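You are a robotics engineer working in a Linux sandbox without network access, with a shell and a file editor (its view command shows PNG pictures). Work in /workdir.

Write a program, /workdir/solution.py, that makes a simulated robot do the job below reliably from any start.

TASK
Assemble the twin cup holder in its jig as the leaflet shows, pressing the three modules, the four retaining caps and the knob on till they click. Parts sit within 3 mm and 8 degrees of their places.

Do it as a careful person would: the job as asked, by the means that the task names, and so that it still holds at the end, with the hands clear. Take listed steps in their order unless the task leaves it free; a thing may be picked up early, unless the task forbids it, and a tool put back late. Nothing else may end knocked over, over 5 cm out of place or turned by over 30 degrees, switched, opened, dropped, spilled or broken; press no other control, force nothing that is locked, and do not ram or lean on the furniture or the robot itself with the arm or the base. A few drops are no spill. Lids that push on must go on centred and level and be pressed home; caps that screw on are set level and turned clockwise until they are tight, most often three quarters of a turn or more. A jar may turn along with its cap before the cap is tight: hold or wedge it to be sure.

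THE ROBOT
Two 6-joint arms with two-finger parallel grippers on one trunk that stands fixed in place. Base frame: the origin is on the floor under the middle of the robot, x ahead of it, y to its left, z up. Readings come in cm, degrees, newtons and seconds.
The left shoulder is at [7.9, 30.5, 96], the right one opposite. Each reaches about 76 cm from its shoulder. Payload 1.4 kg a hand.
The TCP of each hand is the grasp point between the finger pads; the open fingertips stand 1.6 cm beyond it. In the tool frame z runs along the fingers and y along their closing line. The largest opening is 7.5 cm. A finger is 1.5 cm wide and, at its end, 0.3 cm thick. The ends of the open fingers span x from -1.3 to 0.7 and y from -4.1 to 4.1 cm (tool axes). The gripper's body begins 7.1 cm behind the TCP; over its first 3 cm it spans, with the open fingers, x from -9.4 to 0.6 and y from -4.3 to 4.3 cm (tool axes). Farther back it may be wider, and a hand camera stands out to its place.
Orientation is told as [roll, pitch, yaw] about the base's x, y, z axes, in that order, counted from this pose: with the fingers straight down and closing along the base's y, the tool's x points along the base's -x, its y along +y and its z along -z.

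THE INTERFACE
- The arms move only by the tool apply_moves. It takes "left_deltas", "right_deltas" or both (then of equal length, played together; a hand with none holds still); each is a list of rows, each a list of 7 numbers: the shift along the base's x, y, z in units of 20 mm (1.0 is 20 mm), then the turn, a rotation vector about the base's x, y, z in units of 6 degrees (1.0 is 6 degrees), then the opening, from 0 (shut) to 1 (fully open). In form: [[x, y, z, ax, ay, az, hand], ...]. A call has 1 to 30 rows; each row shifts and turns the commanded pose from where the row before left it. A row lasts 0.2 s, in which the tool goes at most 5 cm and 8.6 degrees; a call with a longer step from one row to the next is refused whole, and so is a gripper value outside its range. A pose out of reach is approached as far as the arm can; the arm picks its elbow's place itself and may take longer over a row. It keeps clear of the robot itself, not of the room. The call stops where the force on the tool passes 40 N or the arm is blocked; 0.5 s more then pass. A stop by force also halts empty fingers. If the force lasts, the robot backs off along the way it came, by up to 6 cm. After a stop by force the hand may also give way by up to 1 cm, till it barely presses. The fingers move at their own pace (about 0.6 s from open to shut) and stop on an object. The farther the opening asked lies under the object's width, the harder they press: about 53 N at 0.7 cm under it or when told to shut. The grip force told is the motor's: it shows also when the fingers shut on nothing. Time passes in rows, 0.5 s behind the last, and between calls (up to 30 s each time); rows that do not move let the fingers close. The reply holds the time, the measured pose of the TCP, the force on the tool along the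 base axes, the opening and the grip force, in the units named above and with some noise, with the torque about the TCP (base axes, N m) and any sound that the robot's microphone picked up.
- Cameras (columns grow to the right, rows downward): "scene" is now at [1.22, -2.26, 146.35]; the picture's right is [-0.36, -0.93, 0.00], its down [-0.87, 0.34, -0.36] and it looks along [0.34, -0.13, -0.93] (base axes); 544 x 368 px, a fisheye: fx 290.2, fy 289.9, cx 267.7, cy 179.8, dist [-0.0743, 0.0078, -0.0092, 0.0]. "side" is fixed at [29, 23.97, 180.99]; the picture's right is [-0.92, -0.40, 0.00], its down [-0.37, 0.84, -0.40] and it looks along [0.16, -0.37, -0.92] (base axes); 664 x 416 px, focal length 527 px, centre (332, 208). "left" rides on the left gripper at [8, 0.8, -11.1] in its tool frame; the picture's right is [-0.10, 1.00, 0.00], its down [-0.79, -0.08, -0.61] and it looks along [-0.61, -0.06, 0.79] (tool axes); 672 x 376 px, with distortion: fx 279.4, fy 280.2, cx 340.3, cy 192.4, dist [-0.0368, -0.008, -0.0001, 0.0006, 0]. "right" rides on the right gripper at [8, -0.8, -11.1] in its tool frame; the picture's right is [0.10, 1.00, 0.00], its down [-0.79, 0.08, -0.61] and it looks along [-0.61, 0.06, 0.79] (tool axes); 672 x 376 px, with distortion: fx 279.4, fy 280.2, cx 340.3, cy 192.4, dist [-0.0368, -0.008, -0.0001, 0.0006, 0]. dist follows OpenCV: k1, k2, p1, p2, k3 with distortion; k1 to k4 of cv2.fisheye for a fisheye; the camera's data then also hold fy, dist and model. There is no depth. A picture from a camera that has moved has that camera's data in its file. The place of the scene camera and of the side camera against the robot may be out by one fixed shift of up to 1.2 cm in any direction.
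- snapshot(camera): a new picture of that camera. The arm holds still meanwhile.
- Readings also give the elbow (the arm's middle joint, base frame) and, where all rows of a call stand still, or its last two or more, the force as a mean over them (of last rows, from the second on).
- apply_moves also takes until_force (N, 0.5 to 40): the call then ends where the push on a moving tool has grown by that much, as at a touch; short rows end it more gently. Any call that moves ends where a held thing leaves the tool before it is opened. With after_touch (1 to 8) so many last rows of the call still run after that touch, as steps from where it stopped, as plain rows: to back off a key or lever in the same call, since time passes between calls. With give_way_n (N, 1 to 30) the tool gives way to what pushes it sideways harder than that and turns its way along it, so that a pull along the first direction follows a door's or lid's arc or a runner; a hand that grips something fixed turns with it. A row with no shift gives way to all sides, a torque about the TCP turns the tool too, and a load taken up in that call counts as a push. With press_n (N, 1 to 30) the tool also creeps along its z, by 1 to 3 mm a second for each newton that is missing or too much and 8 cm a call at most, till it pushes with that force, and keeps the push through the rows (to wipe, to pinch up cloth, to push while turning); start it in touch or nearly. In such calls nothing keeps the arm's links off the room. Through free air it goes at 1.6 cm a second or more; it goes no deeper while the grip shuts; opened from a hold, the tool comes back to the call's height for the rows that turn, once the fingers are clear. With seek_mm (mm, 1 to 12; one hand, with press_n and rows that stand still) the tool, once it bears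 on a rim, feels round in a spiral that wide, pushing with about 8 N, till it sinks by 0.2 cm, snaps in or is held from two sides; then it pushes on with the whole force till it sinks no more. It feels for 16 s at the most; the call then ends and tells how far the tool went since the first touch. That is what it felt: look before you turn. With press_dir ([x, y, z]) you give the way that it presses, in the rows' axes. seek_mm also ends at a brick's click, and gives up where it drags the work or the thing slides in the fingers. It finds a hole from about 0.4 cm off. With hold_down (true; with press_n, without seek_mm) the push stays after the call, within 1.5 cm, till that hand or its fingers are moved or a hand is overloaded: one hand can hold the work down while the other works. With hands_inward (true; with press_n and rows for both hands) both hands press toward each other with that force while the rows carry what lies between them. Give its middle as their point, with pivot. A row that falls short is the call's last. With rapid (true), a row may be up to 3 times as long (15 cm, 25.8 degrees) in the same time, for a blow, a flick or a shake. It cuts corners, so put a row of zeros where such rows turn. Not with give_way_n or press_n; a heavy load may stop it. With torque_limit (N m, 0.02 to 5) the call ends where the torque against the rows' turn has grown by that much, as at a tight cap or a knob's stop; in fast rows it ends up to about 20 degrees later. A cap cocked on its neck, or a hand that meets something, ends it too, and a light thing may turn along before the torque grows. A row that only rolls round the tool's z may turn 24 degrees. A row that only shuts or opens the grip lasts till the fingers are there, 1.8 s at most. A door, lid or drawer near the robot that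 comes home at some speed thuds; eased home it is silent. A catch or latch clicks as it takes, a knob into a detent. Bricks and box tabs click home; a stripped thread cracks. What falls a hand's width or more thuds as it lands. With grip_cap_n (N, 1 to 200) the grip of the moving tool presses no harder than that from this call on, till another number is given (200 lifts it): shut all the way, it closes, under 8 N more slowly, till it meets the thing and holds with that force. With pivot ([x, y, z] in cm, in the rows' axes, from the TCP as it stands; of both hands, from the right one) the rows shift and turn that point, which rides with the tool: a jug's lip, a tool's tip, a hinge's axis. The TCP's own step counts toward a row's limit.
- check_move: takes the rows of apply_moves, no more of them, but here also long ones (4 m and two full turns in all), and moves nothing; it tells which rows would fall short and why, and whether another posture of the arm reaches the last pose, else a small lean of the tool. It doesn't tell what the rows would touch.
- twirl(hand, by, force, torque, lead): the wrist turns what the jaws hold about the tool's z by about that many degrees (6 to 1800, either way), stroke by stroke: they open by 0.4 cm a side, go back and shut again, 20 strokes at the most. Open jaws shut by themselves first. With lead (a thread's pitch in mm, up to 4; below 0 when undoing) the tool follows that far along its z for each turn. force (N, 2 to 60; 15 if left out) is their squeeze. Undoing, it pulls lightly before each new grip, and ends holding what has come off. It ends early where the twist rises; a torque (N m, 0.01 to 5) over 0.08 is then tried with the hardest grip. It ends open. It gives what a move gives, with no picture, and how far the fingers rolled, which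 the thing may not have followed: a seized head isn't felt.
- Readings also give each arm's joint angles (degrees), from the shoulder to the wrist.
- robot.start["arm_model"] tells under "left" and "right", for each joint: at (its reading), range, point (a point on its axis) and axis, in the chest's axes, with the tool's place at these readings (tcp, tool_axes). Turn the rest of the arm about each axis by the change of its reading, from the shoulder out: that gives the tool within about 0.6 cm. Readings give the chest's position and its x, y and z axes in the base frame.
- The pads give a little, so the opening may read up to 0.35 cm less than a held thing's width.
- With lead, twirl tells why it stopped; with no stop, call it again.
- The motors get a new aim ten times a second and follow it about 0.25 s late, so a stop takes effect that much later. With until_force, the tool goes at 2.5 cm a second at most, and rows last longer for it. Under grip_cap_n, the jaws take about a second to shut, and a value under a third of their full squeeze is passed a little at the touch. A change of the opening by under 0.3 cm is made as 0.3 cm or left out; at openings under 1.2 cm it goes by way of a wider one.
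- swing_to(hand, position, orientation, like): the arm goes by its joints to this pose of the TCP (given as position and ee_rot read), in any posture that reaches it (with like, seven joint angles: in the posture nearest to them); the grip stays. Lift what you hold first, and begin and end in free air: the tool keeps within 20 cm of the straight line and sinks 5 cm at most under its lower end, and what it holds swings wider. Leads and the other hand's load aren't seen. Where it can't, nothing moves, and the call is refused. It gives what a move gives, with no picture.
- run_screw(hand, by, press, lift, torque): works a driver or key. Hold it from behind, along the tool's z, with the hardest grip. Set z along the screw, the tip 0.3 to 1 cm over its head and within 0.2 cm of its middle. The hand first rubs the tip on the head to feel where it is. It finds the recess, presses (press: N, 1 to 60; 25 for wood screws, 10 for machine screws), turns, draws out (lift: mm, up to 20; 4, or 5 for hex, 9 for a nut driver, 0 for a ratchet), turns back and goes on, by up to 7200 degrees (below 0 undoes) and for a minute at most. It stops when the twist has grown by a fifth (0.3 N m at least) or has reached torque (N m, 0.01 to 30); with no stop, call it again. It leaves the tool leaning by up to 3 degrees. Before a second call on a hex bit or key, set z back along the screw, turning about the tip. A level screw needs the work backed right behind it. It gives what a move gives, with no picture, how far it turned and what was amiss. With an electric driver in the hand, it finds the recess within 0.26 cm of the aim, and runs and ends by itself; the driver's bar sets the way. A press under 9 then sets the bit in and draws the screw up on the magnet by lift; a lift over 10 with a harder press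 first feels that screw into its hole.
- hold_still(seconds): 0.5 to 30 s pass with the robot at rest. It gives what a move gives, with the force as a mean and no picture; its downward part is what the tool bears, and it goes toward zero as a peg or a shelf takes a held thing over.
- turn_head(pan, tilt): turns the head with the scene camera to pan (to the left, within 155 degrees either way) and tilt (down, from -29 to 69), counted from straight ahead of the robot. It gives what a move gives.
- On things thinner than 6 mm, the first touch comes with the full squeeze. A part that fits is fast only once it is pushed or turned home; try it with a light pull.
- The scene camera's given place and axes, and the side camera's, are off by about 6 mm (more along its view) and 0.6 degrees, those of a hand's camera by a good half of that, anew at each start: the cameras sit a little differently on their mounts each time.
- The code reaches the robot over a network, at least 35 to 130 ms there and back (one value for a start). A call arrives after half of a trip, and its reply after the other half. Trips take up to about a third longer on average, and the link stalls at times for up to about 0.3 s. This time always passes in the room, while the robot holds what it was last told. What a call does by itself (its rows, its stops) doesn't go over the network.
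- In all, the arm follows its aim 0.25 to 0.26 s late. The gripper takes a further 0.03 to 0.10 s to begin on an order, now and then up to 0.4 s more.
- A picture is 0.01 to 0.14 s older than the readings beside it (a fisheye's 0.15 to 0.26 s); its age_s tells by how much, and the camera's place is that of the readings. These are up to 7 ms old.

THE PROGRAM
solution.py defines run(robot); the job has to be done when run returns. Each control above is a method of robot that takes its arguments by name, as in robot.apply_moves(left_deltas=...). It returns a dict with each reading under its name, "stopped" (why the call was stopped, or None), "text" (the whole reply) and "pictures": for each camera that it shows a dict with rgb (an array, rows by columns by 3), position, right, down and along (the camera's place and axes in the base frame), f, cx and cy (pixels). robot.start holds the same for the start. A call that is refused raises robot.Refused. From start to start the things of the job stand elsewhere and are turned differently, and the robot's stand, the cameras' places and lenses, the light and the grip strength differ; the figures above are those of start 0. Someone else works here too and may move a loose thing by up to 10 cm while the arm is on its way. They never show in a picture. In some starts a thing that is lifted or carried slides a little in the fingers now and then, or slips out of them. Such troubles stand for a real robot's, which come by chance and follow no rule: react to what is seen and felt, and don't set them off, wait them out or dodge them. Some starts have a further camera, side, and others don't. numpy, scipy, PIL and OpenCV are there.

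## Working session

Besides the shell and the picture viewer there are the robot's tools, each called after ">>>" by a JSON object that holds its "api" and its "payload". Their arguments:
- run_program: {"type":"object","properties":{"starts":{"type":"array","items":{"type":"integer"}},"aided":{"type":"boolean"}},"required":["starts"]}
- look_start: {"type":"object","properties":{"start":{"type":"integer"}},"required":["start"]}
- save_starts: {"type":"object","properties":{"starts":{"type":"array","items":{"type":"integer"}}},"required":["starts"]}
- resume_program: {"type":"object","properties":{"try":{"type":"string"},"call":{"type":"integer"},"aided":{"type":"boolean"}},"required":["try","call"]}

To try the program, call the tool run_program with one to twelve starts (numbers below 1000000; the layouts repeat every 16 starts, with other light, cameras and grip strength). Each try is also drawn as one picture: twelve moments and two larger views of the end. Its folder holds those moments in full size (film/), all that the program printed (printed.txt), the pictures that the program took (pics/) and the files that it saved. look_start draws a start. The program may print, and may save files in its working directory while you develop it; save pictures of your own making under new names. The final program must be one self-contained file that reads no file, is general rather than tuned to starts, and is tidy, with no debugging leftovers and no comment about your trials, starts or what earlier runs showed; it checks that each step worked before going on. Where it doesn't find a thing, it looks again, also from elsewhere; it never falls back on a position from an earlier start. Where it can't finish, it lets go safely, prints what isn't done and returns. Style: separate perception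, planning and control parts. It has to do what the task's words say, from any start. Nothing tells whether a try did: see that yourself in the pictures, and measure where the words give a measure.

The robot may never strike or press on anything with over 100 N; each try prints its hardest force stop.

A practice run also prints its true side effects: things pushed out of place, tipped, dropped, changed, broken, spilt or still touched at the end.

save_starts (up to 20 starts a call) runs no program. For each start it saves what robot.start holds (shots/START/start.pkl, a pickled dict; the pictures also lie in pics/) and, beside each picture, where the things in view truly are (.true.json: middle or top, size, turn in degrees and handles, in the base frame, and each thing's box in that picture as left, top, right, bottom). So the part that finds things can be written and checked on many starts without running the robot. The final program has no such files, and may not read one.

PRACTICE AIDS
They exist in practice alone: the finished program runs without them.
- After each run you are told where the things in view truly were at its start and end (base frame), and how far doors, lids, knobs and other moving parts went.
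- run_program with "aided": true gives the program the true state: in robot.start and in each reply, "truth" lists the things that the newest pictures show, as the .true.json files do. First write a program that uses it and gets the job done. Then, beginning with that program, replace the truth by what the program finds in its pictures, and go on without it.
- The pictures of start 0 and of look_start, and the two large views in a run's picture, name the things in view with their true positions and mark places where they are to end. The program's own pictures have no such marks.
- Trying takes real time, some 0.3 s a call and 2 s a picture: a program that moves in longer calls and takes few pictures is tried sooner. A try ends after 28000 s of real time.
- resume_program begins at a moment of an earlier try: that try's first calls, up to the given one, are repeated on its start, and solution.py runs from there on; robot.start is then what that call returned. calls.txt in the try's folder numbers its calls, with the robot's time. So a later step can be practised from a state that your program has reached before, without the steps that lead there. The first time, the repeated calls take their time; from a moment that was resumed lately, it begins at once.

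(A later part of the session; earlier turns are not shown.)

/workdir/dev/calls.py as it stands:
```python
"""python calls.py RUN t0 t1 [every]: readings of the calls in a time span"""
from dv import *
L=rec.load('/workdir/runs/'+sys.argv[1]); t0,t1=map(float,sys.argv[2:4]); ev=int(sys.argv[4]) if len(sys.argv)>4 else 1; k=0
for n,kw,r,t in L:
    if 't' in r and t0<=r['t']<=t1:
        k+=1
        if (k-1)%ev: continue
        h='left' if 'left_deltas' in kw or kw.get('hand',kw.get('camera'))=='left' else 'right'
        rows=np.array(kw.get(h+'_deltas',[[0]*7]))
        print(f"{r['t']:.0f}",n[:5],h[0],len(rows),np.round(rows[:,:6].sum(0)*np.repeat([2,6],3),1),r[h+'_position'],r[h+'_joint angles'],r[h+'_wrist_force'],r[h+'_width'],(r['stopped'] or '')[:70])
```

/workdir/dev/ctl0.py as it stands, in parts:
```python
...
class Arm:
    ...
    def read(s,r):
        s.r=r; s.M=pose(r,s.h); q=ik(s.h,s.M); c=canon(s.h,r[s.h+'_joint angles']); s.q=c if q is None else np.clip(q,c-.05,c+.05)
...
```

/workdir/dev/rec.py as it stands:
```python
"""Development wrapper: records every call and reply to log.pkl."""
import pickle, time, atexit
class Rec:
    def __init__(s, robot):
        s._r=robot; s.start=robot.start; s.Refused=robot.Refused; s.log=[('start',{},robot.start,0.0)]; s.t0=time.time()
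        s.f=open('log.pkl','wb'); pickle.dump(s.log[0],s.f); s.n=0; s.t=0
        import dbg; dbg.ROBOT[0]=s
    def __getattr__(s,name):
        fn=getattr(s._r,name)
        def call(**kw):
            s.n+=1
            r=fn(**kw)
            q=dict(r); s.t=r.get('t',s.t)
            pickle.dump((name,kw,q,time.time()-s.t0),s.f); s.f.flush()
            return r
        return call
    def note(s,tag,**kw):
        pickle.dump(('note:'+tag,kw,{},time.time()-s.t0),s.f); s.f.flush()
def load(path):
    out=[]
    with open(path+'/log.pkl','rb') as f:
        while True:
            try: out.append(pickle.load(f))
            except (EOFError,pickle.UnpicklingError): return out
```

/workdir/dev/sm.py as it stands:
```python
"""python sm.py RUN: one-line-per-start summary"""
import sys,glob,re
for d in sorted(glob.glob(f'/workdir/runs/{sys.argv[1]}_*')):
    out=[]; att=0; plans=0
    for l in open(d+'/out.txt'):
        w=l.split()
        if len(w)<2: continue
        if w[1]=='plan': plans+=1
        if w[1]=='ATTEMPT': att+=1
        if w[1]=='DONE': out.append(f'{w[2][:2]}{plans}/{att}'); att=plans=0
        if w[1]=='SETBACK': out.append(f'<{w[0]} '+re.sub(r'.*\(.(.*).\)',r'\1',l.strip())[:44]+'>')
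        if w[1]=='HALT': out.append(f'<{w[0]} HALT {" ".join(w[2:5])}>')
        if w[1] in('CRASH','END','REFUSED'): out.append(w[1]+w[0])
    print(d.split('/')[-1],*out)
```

```bash
cd /workdir/dev; python sm.py 025 | cut -c1-1100; awk '$1>90 && $1<330' ../runs/025_start73/out.txt | grep -v "trim\|cand" | cut -c1-150 | head -90
```

```text
025_start64 ma1/2 ma2/1 gr1/1 gr2/1 gr3/1 gr2/1 gr2/1 gr2/1 di2/1 la3/1 ch3/2 ri2/1 ri1/1 be1/1 ca1/3 ca1/1 ca1/1 ca2/1 kn1/3 END1497
025_start65 ma1/1 ma2/2 gr1/1 gr1/1 gr4/1 gr1/1 gr2/1 gr2/1 di3/1 la2/2 ch2/1 ri1/1 ri2/1 be2/2 ca1/1 ca1/2 ca1/1 ca1/1 kn2/1 END1478
025_start66 ma1/1 ma4/1 gr1/1 <402 a grip finger won't go into its place> gr3/7 gr1/1 gr1/4 gr2/1 gr2/1 di3/1 la3/1 ch3/1 ri2/1 ri1/1 <1201 a bezel is not where it should be> be4/1 ca1/1 ca1/1 ca1/2 ca2/1 kn1/1 END1574
025_start67 ma1/4 ma2/1 gr4/1 gr1/1 gr2/1 gr2/1 gr2/1 gr2/1 di4/1 la4/1 ch3/1 ri1/1 ri2/1 <1315 the grip missed a bezel> <1341 the grip missed a bezel> be6/4 ca1/1 ca1/1 ca1/1 ca1/1 kn2/2 END1773
025_start68 ma1/1 <185 a mat is not where it should be> ma2/2 gr1/1 gr2/1 gr2/1 gr2/4 gr5/1 gr2/1 di3/1 <1034 HALT stopped in row> la3/2 ch2/1 ri2/1 ri2/1 be3/1 ca1/4 ca1/1 ca1/1 ca1/2 kn1/2 END1788
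025_start70 ma1/1 ma2/1 gr2/1 gr2/1 gr3/2 gr2/1 <510 a grip finger lies out of reach> <512 a grip finger lies out of reach> gr4/1 <563 a grip finger lies out of reach> <563 a grip finger is not where it should be> <570 a grip finger lies out of reach> <573 a grip finger lies out of reach> <576 a grip finger lies out of reach> <576 a grip finger is not where it should be> <692 a grip finger lies out of reach> <694 a grip finger lies out of reach> <697 a grip finger lies out of reach> <697 a grip finger is not where it should be> <812 a grip finger lies out of reach> <815 a grip finger lies out of reach> <818 a grip finger lies out of reach> <818 a grip finger is not where it should be> CRASH818
025_start72 ma2/1 ma1/1 gr1/2 gr1/1 gr2/1 <414 the grip missed a grip finger> <418 a grip finger is not where it should be> gr4/1 gr2/1 gr2/6 di3/1 la3/1 ch3/2 ri2/1 ri2/2 be1/1 ca1/1 ca1/1 ca1/1 ca1/2 kn1/2 END1484
025_start73 <135 HALT out of reach> <135 out of reach> <148 a mat is not where it should be> <402 the housing can't be made out> <450 the housing can't be made out> <493 the housing can't be made out> <533 the housing can't be made out> <578 the housing can't be made out> <610 the housing can't be made out> <647 the housing can't be made out> <688 the housing can't be made out> <720 the housing can't be made out> <759 the housing can't be made out> <798 the housing can't be made out> CRASH798
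025_start76 ma1/1 ma1/1 gr1/2 gr1/1 gr2/1 gr2/2 gr2/1 gr2/1 <599 HALT stopped in row> <603 ight hand): the held thing left the tool; th> di4/1 la3/1 ch5/1 ri1/1 ri2/1 be1/1 ca1/2 ca1/1 ca1/2 ca1/2 kn1/3 END1454
025_start79 ma2/1 ma2/2 gr1/1 gr1/2 gr1/1 gr1/1 gr2/1 gr2/1 di3/1 la4/1 ch3/1 ri1/1 ri2/1 be2/1 ca1/1 ca1/1 ca1/1 ca1/1 <1472 HALT out of reach> <1483 out of reach> kn2/5 END1575
104   anchor #20 .96 243 [.01 .29 .32 .63 .03 -.21]
104   locate mat #21 A .68 1.00 .30 [-.04 -.16 .05 -.08 .29 .51]
113  at [.11 -.00 .37 .15 -.35 -.10]
114  grip .88 1.04
116   held #22 .71 241 [.26 .01 .18 -.33 -.04 -.07]
121   anchor #23 .95 532 [-.15 -.12 -.14 -.14 .18 -.17]
121   slipped .63 .63
121   held #24 .63 240 [.00 .01 .00 -.08 .11 .05]
124   anchor #25 .96 567 [.11 .20 .18 .27 -.19 .10]
124   slipped .62 .63
124   held #26 .62 241 [-.02 -.00 -.02 .07 -.19 .46]
125  hover [-.03 .03 .32]
127  touch [.10 -.28 -.83]
129  sunk [.24 -.23 -2.79]
130   anchor #27 .94 549 [.01 -.11 -.06 .19 .08 -.03]
130   slipped .43 .44
130   held #28 .43 83 [-.01 -.00 -.02 .23 .51 -.33]
130  seen [.15 -.17 -2.57]
130 ATTEMPT mat 0 level True
132  resunk [.14 -.15 -2.82]
135   TEXT right hand out of reach, approached as far as the arm can row 1 (row 1: the arm can't take that pose from this posture; short by .0 cm and 
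135   HALT out of reach [-.55 3.63 2.48 -3.51 1.52 -.92]
135 SETBACK Halted('out of reach')
138   anchor #29 .13 555 [-.02 -.02 .14 1.24 -1.51 .37]
138   placed #30 .00 .13 180 [-.02 -.05 -.23 .67 .29 .73]
142   anchor #31 .15 378 [.07 .08 .13 -1.85 2.30 -.41]
142   placed #32 .00 .11 197 [-.02 -.00 1.57 -.73 -2.22 7.02]
148   anchor #33 .13 462 [.03 -.13 .02 .92 -.06 .34]
148   placed #34 .01 .11 196 [-.04 .03 .57 -.34 .54 -.71]
148 SETBACK Setback('a mat is not where it should be')
153   anchor #35 .12 596 [-.17 -.11 .40 1.07 -1.33 -.13]
156   anchor #36 .16 466 [-.05 -.06 -.36 -.20 1.14 .47]
161   anchor #37 .16 403 [-.20 .09 .06 2.28 2.91 .12]
165   anchor #38 .11 600 [.14 -.17 .08 .88 -2.77 .37]
168   anchor #39 .21 470 [1.18 1.99 1.04 -.09 -3.70 .27]
173   anchor #40 .11 505 [-.11 .26 .33 -.18 .17 .40]
188   anchor #41 .20 158 [-.26 -.56 -.15 -1.11 1.08 -.23]
193   anchor #42 .31 410 [-.52 .89 .42 -2.13 .10 .19]
198   anchor #43 .19 412 [-.13 1.54 .56 2.67 .66 .91]
204   anchor #44 .28 402 [.58 -.36 -.33 -1.06 1.94 1.91]
206   anchor #45 .21 402 [.50 -.02 -.19 .30 2.51 .17]
209   anchor #46 .18 484 [-.21 -.14 .12 -.30 4.04 -.01]
212   anchor #47 .30 253 [-.36 -.28 .18 -1.58 -.26 .55]
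214   anchor #48 .08 673 [.25 .23 -.53 -1.02 -.25 -1.04]
216   anchor #49 .10 599 [-.18 .10 .19 .66 .63 -.05]
219   anchor #50 .34 351 [-.07 -.08 .47 .43 1.21 1.48]
221   anchor #51 .14 267 [.20 .05 -.14 .01 -1.85 -.84]
230   anchor #52 .12 572 [.02 .08 .20 -.29 -1.76 -1.88]
233   anchor #53 .09 529 [.17 .22 -.61 2.02 .19 -.16]
239   anchor #54 .14 585 [-.19 -.07 -.13 -.80 -1.66 .25]
253   anchor #55 .15 550 [-.49 .16 .07 -2.07 3.06 -1.75]
256   anchor #56 .21 168 [.70 .20 .18 -.45 -.06 -.79]
258   anchor #57 .10 603 [-.58 .39 .65 .27 -.85 -2.35]
261   anchor #58 .18 323 [.15 -.40 -.97 1.29 -.58 -1.58]
266   anchor #59 .10 448 [.09 -.03 .01 -1.52 1.68 -2.02]
273   anchor #60 .14 375 [.34 .01 -.27 .21 1.79 1.15]
275   anchor #61 .17 195 [-.92 -1.14 1.35 4.35 .78 -1.46]
278   anchor #62 .18 505 [.48 -.00 -.11 .48 .84 1.23]
282   anchor #63 .10 642 [.10 .64 -.64 -.86 1.50 -.61]
285   anchor #64 .20 352 [-.03 .12 .08 .12 .87 1.84]
288   anchor #65 .11 515 [.32 .07 -.21 1.55 -1.15 -.80]
290   anchor #66 .13 589 [.09 .31 -.12 .87 -.57 -.33]
292   anchor #67 .16 626 [-.15 -.61 .52 -1.62 -.13 .05]
295   anchor #68 .18 382 [-.06 -.22 -.04 -1.40 -3.61 1.16]
304   anchor #69 .11 585 [-.05 -.09 -.06 2.52 1.10 1.49]
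307   anchor #70 .10 543 [.34 .07 -.06 .22 .72 -.40]
312   anchor #71 .14 587 [-.16 -.06 .08 -1.98 -2.44 .52]
312 plan mat left  lean 0 0 cost 10.45 place None .00 pad [.00 .00 .46]
328   anchor #72 .22 487 [-.12 .01 -.12 1.06 -.68 -.67]
328   locate mat #73  .93 1.00 .30 [-.10 -.05 -.01 .19 .64 -1.37]
```

```bash
cd /workdir/dev; python calls.py 025_start73 117 140 | cut -c1-250; python - <<'E'
import rec
L=rec.load('/workdir/runs/025_start73')
for n,kw,r,t in L:
    if 131<r.get('t',0)<139 and n!='snapshot':
        print(n,{k:(v if k[-6:]!='deltas' else [[round(x,2) for x in row] for row in v]) for k,v in kw.items()}); print('   ',r['text'][:700].replace('\n',' | '))
E
grep -n "plan mat" ../runs/025_start73/out.txt | head -2
```

```text
121 apply r 20 [ -0.2 -12.9   2.9  -3.6  -1.  -10.7] [49.89, -6.07, 86.34] [30.3, 39.8, 0.0, 78.9, 36.1, 101.8, 26.6] [-6.3, -3.5, -1.3] 0.88 
124 apply r 6 [-1.1 -0.8 -4.3 -1.3  1.9 -0.4] [49.83, -6.3, 83.05] [30.1, 42.2, 0.0, 82.6, 30.5, 102.0, 27.0] [-1.6, -1.3, 1.2] 0.88 
125 apply r 2 [ 0.4  1.1  0.1  2.1 -0.4  1.9] [50.02, -6.01, 82.71] [30.2, 42.7, 0.0, 82.6, 29.4, 101.5, 27.0] [-3.6, -1.2, 0.3] 0.88 
127 apply r 6 [-1.  -0.7 -1.7 -2.2  2.6 -0.2] [49.74, -6.1, 81.53] [30.2, 44.1, 0.0, 82.6, 29.3, 101.5, 27.0] [-1.3, -0.6, 2.1] 0.88 
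129 apply r 9 [-0.5 -0.2 -4.1 -1.4 -0.6  1.1] [49.69, -6.06, 79.57] [30.6, 45.8, 0.0, 84.5, 25.4, 102.3, 26.5] [-0.6, 1.1, 12.4] 0.87 
130 apply r 1 [ 1.1  0.7  3.8  1.9 -2.2 -0.5] [49.76, -6.06, 79.85] [30.5, 45.5, 0.0, 84.4, 25.6, 102.2, 26.4] [-1.0, 0.5, 3.2] 0.87 
132 apply r 5 [-1.1 -0.6 -3.9  0.2  3.  -0.8] [49.76, -6.03, 79.5] [30.5, 45.8, 0.0, 84.7, 25.0, 102.0, 26.5] [-0.9, 0.5, 11.5] 0.88 
135 apply r 1 [0. 0. 0. 0. 0. 0.] [49.77, -6.01, 79.8] [30.6, 45.5, 0.0, 84.6, 25.3, 102.3, 26.4] [0.1, 1.1, 0.1] 1.68 
135 swing r 1 [0 0 0 0 0 0] [49.77, -6.02, 79.81] [30.6, 45.5, 0.0, 84.6, 25.3, 102.3, 26.4] [-2.7, -1.3, -0.5] 1.68 
138 apply r 11 [-2.7 -2.2  4.3 -5.5 19.9 28.3] [46.85, -7.89, 84.21] [28.1, 51.3, 0.0, 61.3, 59.6, 88.7, -1.3] [-7.0, -3.4, -2.7] 5.43 
apply_moves {'right_deltas': [[-0.6, -0.34, -1.37, -0.07, 0.54, -0.11, 0.0], [0.01, 0.01, -0.19, 0.04, -0.01, -0.01, 0.0], [0.01, 0.01, -0.19, 0.04, -0.01, -0.01, 0.0], [0.01, 0.01, -0.19, 0.04, -0.01, -0.01, 0.0], [0.0, 0.0, 0.0, 0.0, 0.0, 0.0, 0.0]]}
    t: 132.3 | left_position: [26.55, 32.25, 99.05] | left_ee_rot: [-0.2, -3.3, -2.3] | left_wrist_force: [1.0, 0.1, 0.5] | left_ft_torque: [0.05, -0.02, 0.05] | left_width: 7.5 | left_finger_force: 0.0 | left_joint angles: [-5.2, -7.7, 0.0, 108.8, 75.6, 89.3, -7.5] | left_elbow: [4.5, 29.89, 122.2] | right_position: [49.76, -6.03, 79.5] | right_ee_rot: [1.0, -27.1, 1.1] | right_wrist_force: [-0.9, 0.5, 11.5] | right_ft_torque: [-0.49, 0.24, -0.1] | right_width: 0.88 | right_finger_force: 54.3 | right_joint angles: [30.5, 45.8, 0.0, 84.7, 25.0, 102.0, 26.5] | right_elbow: [23.99, -19.4, 114.4] | right joints allow a turn about the tool's z of: [90.0, -150.0] | chest position: [-0.02, 0.0, 95.99] | chest axes: [[1.0, 0.0, 0.0003], [0
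apply_moves {'right_deltas': [[0.0, 0.0, 0.0, 0.0, 0.0, 0.0, 0.22]]}
    t: 134.6 | left_position: [26.55, 32.25, 99.05] | left_ee_rot: [-0.2, -3.3, -2.3] | left_wrist_force: [1.7, 0.6, -0.2] | left_mean force: [0.79, 0.03, 0.15] | left_ft_torque: [0.03, -0.02, 0.03] | left_width: 7.5 | left_finger_force: 0.1 | left_joint angles: [-5.2, -7.7, 0.0, 108.9, 75.6, 89.3, -7.5] | left_elbow: [4.5, 29.89, 122.2] | right_position: [49.77, -6.01, 79.8] | right_ee_rot: [0.8, -27.3, 1.3] | right_wrist_force: [0.1, 1.1, 0.1] | right_mean force: [0.26, 0.19, 0.42] | right_ft_torque: [0.02, 0.01, 0.05] | right_width: 1.68 | right_finger_force: 0.1 | right_joint angles: [30.6, 45.5, 0.0, 84.6, 25.3, 102.3, 26.4] | right_elbow: [23.92, -19.4, 114.5] | right hand out of reach, approached as far as the arm can: row 1 
swing_to {'hand': 'right', 'position': [49.91732882577197, -5.934798215792788, 80.02789069240441], 'orientation': [0.9919047615323325, -27.689020446485454, 1.2507411427819144], 'like': [30.6, 45.5, 0.0, 84.6, 25.3, 102.3, 26.4]}
    t: 135.4 | left_position: [26.54, 32.25, 99.05] | left_ee_rot: [-0.2, -3.3, -2.3] | left_wrist_force: [0.7, -0.3, -0.3] | left_ft_torque: [0.04, -0.02, 0.02] | left_width: 7.5 | left_finger_force: 0.0 | left_joint angles: [-5.2, -7.7, 0.0, 108.9, 75.6, 89.3, -7.5] | left_elbow: [4.5, 29.89, 122.2] | right_position: [49.77, -6.02, 79.81] | right_ee_rot: [0.8, -27.3, 1.3] | right_wrist_force: [-2.7, -1.3, -0.5] | right_ft_torque: [-0.01, -0.04, 0.01] | right_width: 1.68 | right_finger_force: 0.0 | right_joint angles: [30.6, 45.5, 0.0, 84.6, 25.3, 102.3, 26.4] | right_elbow: [23.92, -19.4, 114.5] | chest position: [-0.0, 0.0, 95.99] | chest axes: [[1.0, 0.0, 0.0], [0.0, 1.0, 0.0], [0.0, 0.0, 1.0]] | head pan, tilt: [-26.1, 68.8]
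apply_moves {'right_deltas': [[0.28, 0.11, 1.47, 0.3, -0.16, -0.14, 1.0], [-0.04, -0.04, 1.22, -0.0, 0.0, -0.0, 1.0], [-0.13, -0.14, 1.11, -0.24, 0.19, 0.54, 1.0], [-0.23, -0.15, -0.69, -0.27, 0.51, 0.45, 1.0], [-0.23, -0.15, -0.69, -0.27, 0.51, 0.45, 1.0], [-0.25, -0.18, -0.06, -0.21, 0.59, 0.9, 1.0], [-0.26, -0.19, -0.02, -0.14, 0.59, 0.89, 1.0], [-0.26, -0.19, 0.01, -0.07, 0.58, 0.88, 1.0], [-0.18, -0.12, 0.02, -0.01, 0.38, 0.58, 1.0], [-0.05, -0.04, -0.21, 0.0, 0.11, 0.17, 1.0], [0.0, 0.0, 0.0, 0.0, 0.0, 0.0, 1.0]]}
    t: 138.4 | left_position: [26.54, 32.25, 99.05] | left_ee_rot: [-0.2, -3.3, -2.4] | left_wrist_force: [1.7, -0.1, -0.2] | left_ft_torque: [0.01, -0.03, 0.04] | left_width: 7.5 | left_finger_force: 0.1 | left_joint angles: [-5.2, -7.7, 0.0, 108.9, 75.6, 89.3, -7.5] | left_elbow: [4.5, 29.89, 122.2] | right_position: [46.85, -7.89, 84.21] | right_ee_rot: [1.1, -7.8, 29.4] | right_wrist_force: [-7.0, -3.4, -2.7] | right_ft_torque: [0.14, 0.0, -0.02] | right_width: 5.43 | right_finger_force: 0.1 | right_joint angles: [28.1, 51.3, 0.0, 61.3, 59.6, 88.7, -1.3] | right_elbow: [25.9, -19.39, 112.49] | right joints allow a turn about the tool's z of: [120.0, -120.0] | chest position: [-0.0, 0.0, 95.99] | chest axes: [[1.0, 0.0, 0.0], [0.
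72:71 plan mat right  lean 25 25 cost 5.71 place 0 1.00 pad [.00 .00 .66]
144:312 plan mat left  lean 0 0 cost 10.45 place None .00 pad [.00 .00 .46]
```

```bash
cd /workdir/dev; python - <<'E'
import rec,glob,re
for d in ['025_start73','025_start79','024_start52']+[x.split('/')[-1] for x in glob.glob('/workdir/runs/022_*')]:
    if 'out of reach,' not in open('/workdir/runs/'+d+'/out.txt').read(): continue
    for n,kw,r,t in rec.load('/workdir/runs/'+d):
        for k,v in r.items():
            if 'out of reach' in k: print(d,r['t'],n,len(kw.get('right_deltas',kw.get('left_deltas',[]))),r.get('stopped'),k[:24],'=>',v, r[k.split()[0]+'_joint angles'])
E
awk '$1>470 && $1<580' ../runs/025_start70/out.txt | grep -v "trim\|cand" | cut -c1-150 | head -60
```

```text
025_start73 134.6 apply_moves 1 None right hand out of reach, => row 1 (row 1: the arm can't take that pose from this posture; short by 0.0 cm and 3.0 degrees) [30.6, 45.5, 0.0, 84.6, 25.3, 102.3, 26.4]
025_start79 1472.4 apply_moves 30 None right hand out of reach, => row 2 (row 2: joint 4 at its end (1 is at the shoulder); short by 0.5 cm and 1.0 degrees) [29.9, 75.7, 0.0, 16.9, 86.9, 104.7, -102.9]
024_start52 908.3 apply_moves 24 None left hand out of reach,  => row 19 (row 19: the arm would meet the robot's body; short by 1.4 cm and 7.0 degrees) [57.8, 25.0, 0.0, 111.7, 31.4, 126.0, 50.4]
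024_start52 979.7 apply_moves 22 None left hand out of reach,  => row 17 (row 17: the arm would meet the robot's body; short by 1.4 cm and 7.0 degrees) [57.7, 24.6, 0.0, 112.4, 30.8, 126.0, 50.6]
024_start52 1244.1 apply_moves 9 None right hand out of reach, => row 5 (row 5: the arm would meet the robot's body; short by 0.8 cm and 1.0 degrees) [-14.2, -19.5, 0.0, 153.5, 26.2, 94.9, 18.9]
024_start52 1260.4 apply_moves 7 None right hand out of reach, => row 3 (row 3: the arm would meet the robot's body; short by 0.4 cm and 2.0 degrees) [-22.8, -25.6, 0.0, 134.7, 65.8, 87.6, 11.9]
022_start45 1051.7 apply_moves 16 None right hand out of reach, => row 1 (row 1: the arm can't take that pose from this posture; short by 0.6 cm and 1.0 degrees) [12.2, 82.4, 0.0, 14.8, 74.3, 91.2, 97.0]
472   anchor #112 .94 393 [-.03 .09 .05 .08 -.07 .08]
472   held #113 .51 82 [.02 -.00 .01 .00 .00 -.00]
476  hover [-1.00 1.00] [.01 -.25 .61]
478  touch [-.22 -.19 -.18]
479  bias 2.30 [.13 .22 -.28]
481  right [-.05 .16 -1.27]
482  sunk [-.06 .15 -1.29]
483   anchor #114 .92 373 [.06 -.10 -.06 -.06 .19 -.35]
483   held #115 .28 61 [.02 -.01 .01 .00 .00 -.00]
483  seen [-.08 .05 -1.21]
483 ATTEMPT grip finger 0 tilt True
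486   anchor #116 .94 397 [.04 -.02 .03 -.00 -.23 .10]
486   placed #117 .69 .64 103 [.01 .02 -.03 .69 -.34 -.92]
486 DONE grip finger
486 STATE 301 cpu 47.83 MB 250
486 plan grip finger left drag lean 75 75 cost 37.54 place None .00 pad [.82 -.44 6.87]
494   locate grip finger #118  .85 .53 .16 [.12 .30 -.49 .70 -.76 .78]
499  on False [-.35 .17 -.19 .06 .16 .18]
501  dragged 1.00 [-3.48 .06 -2.29 .05 3.58 .04] [-9.00 .05 -.00]
508 plan grip finger right  lean 90 25 cost 1007.53 place 1 .00 pad [-.25 .00 2.80]
510   locate grip finger #119  .82 1.00 .30 [-.03 .15 -.27 -.09 .01 .17]
510 SETBACK Setback('a grip finger lies out of reach')
510 plan grip finger right  lean 90 25 cost 1007.51 place 1 .00 pad [-.25 .00 2.80]
512   locate grip finger #120  .92 1.00 .30 [.22 -.10 -.15 -.11 .05 .22]
512 SETBACK Setback('a grip finger lies out of reach')
512 plan grip finger left  lean 30 30 cost 11.08 place 1 .00 pad [-.25 .00 2.80]
515   locate grip finger #121  .84 1.00 .30 [-.29 .12 .01 .28 -.03 -.08]
519  at [.15 .08 .09 .02 -.10 .10]
520  grip .70 .80
522   held #122 .71 80 [.01 -.02 .01 -.03 -.03 .05]
525   anchor #123 .96 545 [.11 .02 .04 .02 .07 .18]
525   held #124 .82 79 [-.03 .01 -.02 .02 -.02 .07]
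527   anchor #125 .94 546 [.06 .03 .03 -.03 -.19 .13]
527   held #126 .76 78 [.01 -.00 .01 .01 -.00 .00]
535   anchor #127 .92 490 [-.24 -.17 -.05 .02 .12 -.23]
535   held #128 .64 78 [-.02 -.01 -.01 .01 -.00 -.00]
535   resting .08 -.57
539   anchor #129 .94 527 [.07 -.00 .11 -.15 -.17 -.02]
539   held #130 .76 78 [-.02 -.01 -.01 .01 -.00 -.00]
547  hover [-1.00 -1.00] [-.37 -.27 .25]
548  touch [-.33 -.13 -.16]
550  bias 2.30 [-.06 -.13 -.25]
551  bias 3.30 [.02 .03 -.31]
552  right [-.06 -.10 -1.83]
554  sunk [-.07 -.11 -2.18]
554   anchor #131 .87 481 [-.05 .02 .00 .11 .07 .54]
554   held #132 .57 14 [.02 .00 .01 -.00 .00 -.00]
554  seen [-.00 .10 -2.11]
554 ATTEMPT grip finger 0 tilt True
558   anchor #133 .94 582 [.05 .04 .01 -.09 .00 .01]
558   placed #134 .82 .81 78 [-.00 -.00 -.08 -.27 -.04 -.12]
558 DONE grip finger
558 STATE 350 cpu 50.48 MB 250
558 plan grip finger right  lean 60 30 cost 1009.09 place 0 1.00 pad [.00 .00 1.75]
563   locate grip finger #135  .85 1.00 .30 [.38 -.08 -.29 -.16 .13 -.94]
563 SETBACK Setback('a grip finger lies out of reach')
563 plan grip finger right  lean 60 30 cost 1009.09 place 0 1.00 pad [.00 .00 1.75]
563 SETBACK Setback('a grip finger is not where it should be')
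568 plan grip finger right  lean 60 30 cost 1009.10 place 0 1.00 pad [.00 .00 1.75]
570   locate grip finger #136  .84 1.00 .16 [.14 -.03 -.23 -.07 .17 -.50]
```

```bash
cd /workdir/dev; ls ../runs | grep -E "start(6|22|38|54|70)$"; python - <<'E'
import glob,re
for d in sorted(glob.glob('/workdir/runs/01[7-9]_*')+glob.glob('/workdir/runs/02[0-5]_*')):
    try: L=open(d+'/out.txt').readlines()
    except: continue
    out=[]
    for l in L:
        w=l.split()
        if len(w)<3: continue
        if w[1]=='plan': last=l
        if w[1]=='on' and 'bezel' not in last and 'cap' not in last:
            out.append('\n    '+' '.join(last.split()[:1]+last.split()[2:10])+' on'+re.findall(r'\[.*?\]',l)[0][:16])
            act=True
        elif w[1]=='dragged' and out and 'bezel' not in last and 'cap' not in last:
            g=re.findall(r'\[(.*?)\]',l)[0].split(); out.append(f' ({(float(g[0])**2+float(g[1])**2)**.5:.1f},{float(g[2]):.1f})')
    if out: print(d.split('/')[-1],*out)
E
cat src/60_clearance.py
```

```text
008_start6
016_start6
017_start6
018_start6
019_start6
020_start22
021_start22
024_start54
025_start70
017_start5 
    71 mat left drag lean 53 53 cost 47.55 on[-.39 .41 -1.05   (9.9,-1.5) 
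    124 mat left drag lean 62 62 cost 47.81 on[-.36 .42 -1.00   (9.2,-0.6)
017_start8 
    68 lamp right drag lean 68 68 cost 51.64 on[-.12 .07 -.26 .  (8.6,-0.2)
018_start8 
    192 lamp right drag lean 68 68 cost 51.62 on[-.11 .14 -.22 .  (8.6,-0.2)
019_start0 
    290 grip finger right drag lean 52 52 cost on[-.23 .07 -.22 -  (8.6,0.1)
019_start6 
    496 grip finger left drag lean 75 75 cost on[.03 .20 -.23 .1  (10.0,-2.8) 
    514 grip finger left drag lean 75 75 cost on[.21 .02 -.17 .0  (8.7,0.0)
020_start17 
    341 grip finger left drag lean 65 65 cost on[-.28 .05 -.48 .  (9.2,-0.4)
020_start19 
    734 lamp right drag lean 58 58 cost 31.60 on[-.28 .17 -.47 .  (8.9,-0.3)
020_start21 
    126 mat left drag lean 50 50 cost 47.48 on[-.24 .05 -.43 -  (8.7,-0.2) 
    152 mat left drag lean 50 50 cost 45.00 on[-.40 -.07 -.68   (9.1,-0.4)
020_start22 
    513 grip finger left drag lean 75 75 cost on[.16 .04 -.17 .0  (9.8,-2.8) 
    538 grip finger left drag lean 75 75 cost on[.14 .03 -.04 -.  (9.9,-2.6) 
    566 grip finger left drag lean 65 65 cost on[-.23 -.09 -.10   (9.0,-0.1)
021_start21 
    129 mat left drag lean 72 72 cost 48.44 on[-.18 .34 -.23 -  (2.0,0.1)  (3.7,0.2)  (5.4,0.2)  (7.2,0.1)  (8.8,0.2) 
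    154 mat left drag lean 53 53 cost 25.40 on[-.18 .20 -.54 .  (1.8,-0.3)  (3.3,-0.2)  (4.8,-0.1)  (6.3,-0.0)  (7.6,0.1)  (8.4,0.1)  (8.5,-0.0)  (8.5,0.1)  (8.6,-0.0)
021_start22 
    69 grip finger left drag lean 75 75 cost on[-.16 .11 -.08 .  (1.9,0.4)  (3.9,0.2)  (6.1,-0.5)  (8.3,-0.4)  (9.2,-0.3) 
    127 grip finger left drag lean 75 75 cost on[-.06 .04 -.19 -  (2.2,-0.1)  (5.1,-2.6) 
    154 grip finger left drag lean 75 75 cost on[-.10 .12 -.18 .  (2.7,-2.0)
022_start32 
    571 grip finger left drag lean 70 70 cost on[.05 .25 -.18 -.  (2.1,-0.2)  (5.0,-2.6) 
    599 grip finger left drag lean 75 75 cost on[.11 .12 .02 -.0  (1.8,0.1)  (3.6,0.1)  (5.3,0.1)  (7.1,0.1)  (8.8,0.1)
022_start37 
    121 mat left drag lean 52 52 cost 47.16 on[-.18 .14 -.46 -  (2.1,-0.0)  (3.7,0.1)  (5.3,0.2)  (6.9,0.3)  (8.4,0.5)  (8.6,0.4) 
    156 mat left drag lean 50 50 cost 45.00 on[-.47 .02 -.69 .  (2.2,0.2)  (3.9,0.3)  (5.5,0.4)  (6.9,0.5)  (8.3,0.6)  (8.4,0.5)  (8.6,0.6)
022_start39 
    426 grip finger left drag lean 57 57 cost on[-.03 .20 -.53 .  (1.8,0.0)  (3.6,0.1)  (5.3,0.1)  (7.0,0.1)  (8.7,0.1)
022_start40 
    728 lamp right drag lean 68 68 cost 39.55 on[-.05 -.01 -.31   (1.7,0.1)  (3.4,0.1)  (5.1,0.1)  (5.8,0.0)
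022_start44 
    766 charger right drag lean 75 75 cost 39.24 on[-.21 -.25 -.15   (1.6,0.1)  (3.2,0.1)  (4.9,0.1)  (6.6,0.1)  (8.4,0.1)  (8.7,0.0)
022_start45 
    704 lamp right drag lean 50 50 cost 45.54 on[-.27 .27 -.52 -  (2.1,-0.0)  (3.8,0.0)  (5.3,0.0)  (7.0,0.0)  (8.5,0.0)  (8.6,0.0)
022_start46 
    612 dimmer right drag lean 72 72 cost 36.28 on[-.17 -.27 -.31   (1.9,0.1)  (3.8,0.1)  (5.6,0.1)
022_start47 
    671 lamp right drag lean 75 75 cost 37.03 on[.12 -.28 -.19 .  (1.4,0.1)  (3.0,0.1)  (4.6,0.1)  (6.2,0.1)  (7.8,0.2)  (8.6,0.1)
025_start64 
    310 grip finger right drag lean 55 55 cost on[-.07 -.28 -.37   (1.9,0.1)  (3.6,0.1)  (5.3,0.1)  (5.7,0.1)
025_start65 
    301 grip finger left drag lean 72 72 cost on[-.05 .34 -.29 .  (1.7,0.0)  (3.6,0.1)  (5.4,0.1)  (5.9,0.1) 
    338 grip finger left drag lean 55 55 cost on[-.27 -.06 -.43   (2.1,-0.0)  (3.9,0.0)  (5.7,0.0)  (7.6,0.1)  (8.9,0.1)
025_start67 
    680 dimmer right drag lean 50 50 cost 30.00 on[-.32 .08 -.36 .  (2.1,0.0)  (3.7,0.0)  (5.4,0.0)  (6.9,0.0)  (8.5,0.0)  (8.8,0.0) 
    846 lamp right drag lean 57 57 cost 31.59 on[-.14 .27 -.51 .  (1.8,0.1)  (3.5,0.1)  (5.2,0.1)  (7.0,0.1)  (8.8,0.0)
025_start70 
    486 grip finger left drag lean 75 75 cost on[-.35 .17 -.19 .  (3.5,-2.3)
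025_start72 
    767 lamp right drag lean 68 68 cost 39.60 on[-.23 .05 -.18 .  (2.0,-0.0)  (3.8,-0.0)  (5.6,0.0)  (5.8,-0.0)
025_start76 
    817 charger right drag lean 70 70 cost 37.72 on[-.00 .17 -.15 -  (1.9,0.1)  (3.7,0.1)  (5.5,0.1)  (7.2,0.1)  (8.8,0.0)
025_start79 
    705 lamp right drag lean 75 75 cost 37.16 on[.14 -.04 -.19 -  (1.6,0.2)  (3.3,0.2)  (5.0,0.2)  (6.7,0.2)  (8.5,0.2)  (8.8,0.1)
# ======================================================================================
# Planning: clearance
# ======================================================================================

PARK = {hand: pose(attitude(0), (26, 33 * side, 99)) for hand, side in SIDE.items()}
NEVER = 1e3     # the cost of what can't be done


class Relief:
    """The heights of the things on and around the table, on a grid, widened by three margins."""

    LOW, CELL, SIZE = np.array([10.0, -75.0]), 0.125, np.array([680, 1080])
    TIGHT, NEAR, WIDE = range(3)

    def __init__(self, world, without=None):
        heights = np.full(self.SIZE, TABLE_Z - 0.1, np.float32)      # the soft arm may graze the table
        for *box, height in FURNITURE:
            corners = carry(world.housing, np.c_[rectangle(*box), np.zeros(4)])[:, :2]
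            cv2.fillConvexPoly(heights, np.int32((corners - self.LOW) / self.CELL)[:, ::-1].copy(), TABLE_Z + height)
        for shape, where in world.bodies(without):
            points = carry(where, shape.skin)
            np.maximum.at(heights, self._cells(points), points[:, 2].astype(np.float32))
        self.layers = [cv2.dilate(heights, np.ones((size, size), np.uint8)) for size in (3, 7, 17)]

    def _cells(self, points):
        cells = np.clip((points[..., :2] - self.LOW) / self.CELL, 0, self.SIZE - 1).astype(np.int32)
        return cells[..., 0], cells[..., 1]

    def height(self, points, layer):
        return self.layers[layer][self._cells(points)]

    def open_ground(self, points):
        """How far points lie from all that stands on the table; the holes in parts don't count as open."""
        _, labels, stats, _ = cv2.connectedComponentsWithStats(np.uint8(self.layers[self.TIGHT] < TABLE_Z + 0.1))
        free = (labels > 0) & (stats[labels, cv2.CC_STAT_AREA] * self.CELL ** 2 > 60)
        return cv2.distanceTransform(np.uint8(free), cv2.DIST_L2, 3)[self._cells(points)] * self.CELL

    def clearance(self, points, layer):
        """The least height of each cloud of points over the relief."""
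        return (points[..., 2] - self.height(points, layer)).min(-1)


class Space:
    """Rates the poses of the hands by the arms' reach and by what stands in their way."""

    def __init__(self, world, calibrations, without=None):
        self.relief, self.calibrations, self.world = Relief(world, without), calibrations, world

    def blind(self, tools, points):
        """Whether something stands between each tool's camera and its point."""
        eyes = carry(tools, camera_mount("left")[:3, 3] * (1, 0, 1))
        lines = points[..., None, :] + np.linspace(0.06, 1, 16)[:, None] * (eyes - points)[..., None, :]
        return self.relief.clearance(lines, Relief.NEAR) < 0

    def repeats(self, hand, tools):
        """How often something went wrong from about each pose."""
        return sum((norm(tools[:, :3, 3] - tool[:3, 3], axis=1) < 3.5) & ((tools[:, :3, :3] * tool[:3, :3]).sum((1, 2)) > 2.8)
                   for other, tool in self.world.failures if other == hand)

    def posture_cost(self, hand, tools):
        q = self.calibrations[hand].rough_readings(tools)
        room = np.minimum(q - JOINT_LOW, JOINT_HIGH - q) / (1, 1, 4.7, 1, 1, 1)
        cost = (np.maximum(12 - room, 0) ** 2).sum(-1) / 20
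        return np.where(room.min(-1) > 4, cost, NEVER), q

    def body_points(self, hand, tools, q):
        """Points on the gripper's body, the camera and the wrist."""
        (_, _, _, centre), wrist, _ = links(hand, q + self.calibrations[hand].values[9:15])
        wrist = pose(wrist, centre + self.calibrations[hand].values[:3])
        return np.concatenate([carry(tools, BODY_CLOUD), carry(wrist, WRIST_CLOUD)], -2)

    def body_cost(self, hand, tools, q, margin=0.7):
        points = self.body_points(hand, tools, q)
        free = self.relief.clearance(points, Relief.WIDE) - margin
        other = PARK[HANDS[1 - HANDS.index(hand)]][:2, 3]
        apart = norm(np.maximum((points[..., :2] - other) * (1, -SIDE[hand]) * (1, -1), 0), axis=-1).min(-1)
        risk = np.maximum(1 - free, 0) + 1.5 * self.world.into_leaflet(points).max(-1)
        return np.where((free > 0) & (apart > 18), risk, NEVER)

    def collides(self, hand, tool):
        points = self.body_points(hand, tool, self.calibrations[hand].readings(tool))
        return self.relief.clearance(points, Relief.NEAR) < 0.3

    def finger_cost(self, tools, openings):
        points = finger_points(tools, openings)
        tight, near = (self.relief.clearance(points, layer) for layer in (Relief.TIGHT, Relief.NEAR))
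        return np.where(tight > -0.06, 1.5 * (near < -0.06), NEVER)

    def cost(self, hand, tools, openings=None, lift=3.0):
        """The cost of each tool pose in a stack, reached from above; the fingers count if openings are given."""
        cost, q = self.posture_cost(hand, tools)
        live = np.flatnonzero(cost < NEVER)
        cost[live] = np.maximum(cost[live], self.posture_cost(hand, lifted(tools[live], lift))[0])
        cost[live] += 4 * self.repeats(hand, tools[live])
        for chunk in np.array_split(live, len(live) // 2000 + 1):
            cost[chunk] += self.body_cost(hand, tools[chunk], q[chunk])
            if openings is not None:
                chunk = chunk[cost[chunk] < NEVER]
                cost[chunk] += self.finger_cost(tools[chunk], np.broadcast_to(openings, len(tools))[chunk])
        return cost
```

```bash
cd /workdir/dev; python vf.py 025_start70:118,119,135,136 3 1 330; python calls.py 025_start70 488 506 | cut -c1-200; grep -n "drag\|DONE\|SETB\|END" ../runs/021_start22/out.txt | cut -c1-120 | head -30
```

```text
489 apply r 12 [-30.6 -14.4  11.4   0.9  22.8   0.2] [25.63, -32.89, 99.29] [-5.8, -4.3, 0.0, 106.3, 80.5, 91.2, -7.0] [2.6, 0.6, 0.6] 2.5 
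494 apply l 19 [ 54.9 -17.2 -16.2 -48.5 -81.3  65. ] [79.9, 16.24, 83.9] [9.0, 81.5, 0.0, 42.4, -16.0, 98.1, 94.0] [-8.6, 3.2, 2.8] 7.5 
496 apply l 5 [-0.3 -0.6 -1.9  1.2  0.2 -2.5] [79.87, 16.12, 82.24] [9.0, 84.2, 0.0, 40.7, -16.9, 97.8, 94.0] [-8.4, 0.8, 3.8] 7.5 
498 apply l 8 [ 0.   0.3 -1.8  0.3 -0.   0.9] [79.89, 16.14, 80.42] [9.1, 87.6, 0.0, 38.1, -17.8, 98.0, 93.9] [-9.2, 1.5, 4.0] 7.5 
499 apply l 5 [-1.9  0.7 -5.7  0.8  7.6  0.6] [79.58, 16.23, 79.64] [9.0, 87.6, 0.0, 39.8, -19.2, 98.0, 93.9] [-5.9, 1.6, 5.6] 7.47 
501 apply l 5 [-1.5 -0.4  3.2 -0.7 -2.4  0.5] [76.67, 16.18, 77.47] [9.5, 81.0, 0.0, 56.4, -25.8, 98.2, 94.5] [4.1, -1.3, -1.5] 7.5 
502 apply l 1 [ 0.2  0.1  0.6 -0.8 -1.3 -0.4] [76.68, 16.23, 77.48] [9.4, 81.0, 0.0, 56.4, -25.8, 98.1, 94.5] [3.3, -0.3, -1.4] 7.5 
504 apply l 6 [-0.1  0.1  5.2  0.   0.3 -0. ] [76.49, 16.24, 81.47] [9.4, 73.9, 0.0, 61.1, -23.3, 98.1, 94.5] [6.5, -0.6, -3.6] 7.5 
89:69 plan grip finger left drag lean 75 75 cost 52.84 place None .00 pad [.81 -.40 6.87]
92:112  dragged 1.00 [-1.93 -.15 .39 -.65 -.58 .18] [-9.00 .05 -.00]
93:113  dragged 1.00 [-3.87 -.44 .18 -.31 -.27 -.34] [-9.00 .05 -.00]
94:115  dragged 1.00 [-6.09 -.26 -.46 .04 .45 -.55] [-9.00 .05 -.00]
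95:116  dragged 1.00 [-8.31 -.37 -.38 -.38 .44 -.61] [-9.00 .05 -.00]
96:118  dragged 1.00 [-9.19 -.06 -.35 -.18 .11 -.45] [-9.00 .05 -.00]
101:127 plan grip finger left drag lean 75 75 cost 50.85 place None .00 pad [.42 -.38 6.87]
104:143  dragged 1.00 [-2.16 -.14 -.12 -.04 -.22 -.24] [-9.00 .06 -.00]
105:145  dragged 1.00 [-5.05 .17 -2.60 .20 3.26 .06] [-9.00 .06 -.00]
109:154 plan grip finger left drag lean 75 75 cost 57.86 place None .00 pad [5.64 -.34 .56]
112:166  dragged 1.00 [-2.68 .24 -2.02 .05 1.98 .13] [-6.00 .07 -.00]
151:244 DONE ring
155:250 SETBACK Setback('a ring is not where it should be')
177:290 DONE ring
179:294 END
```

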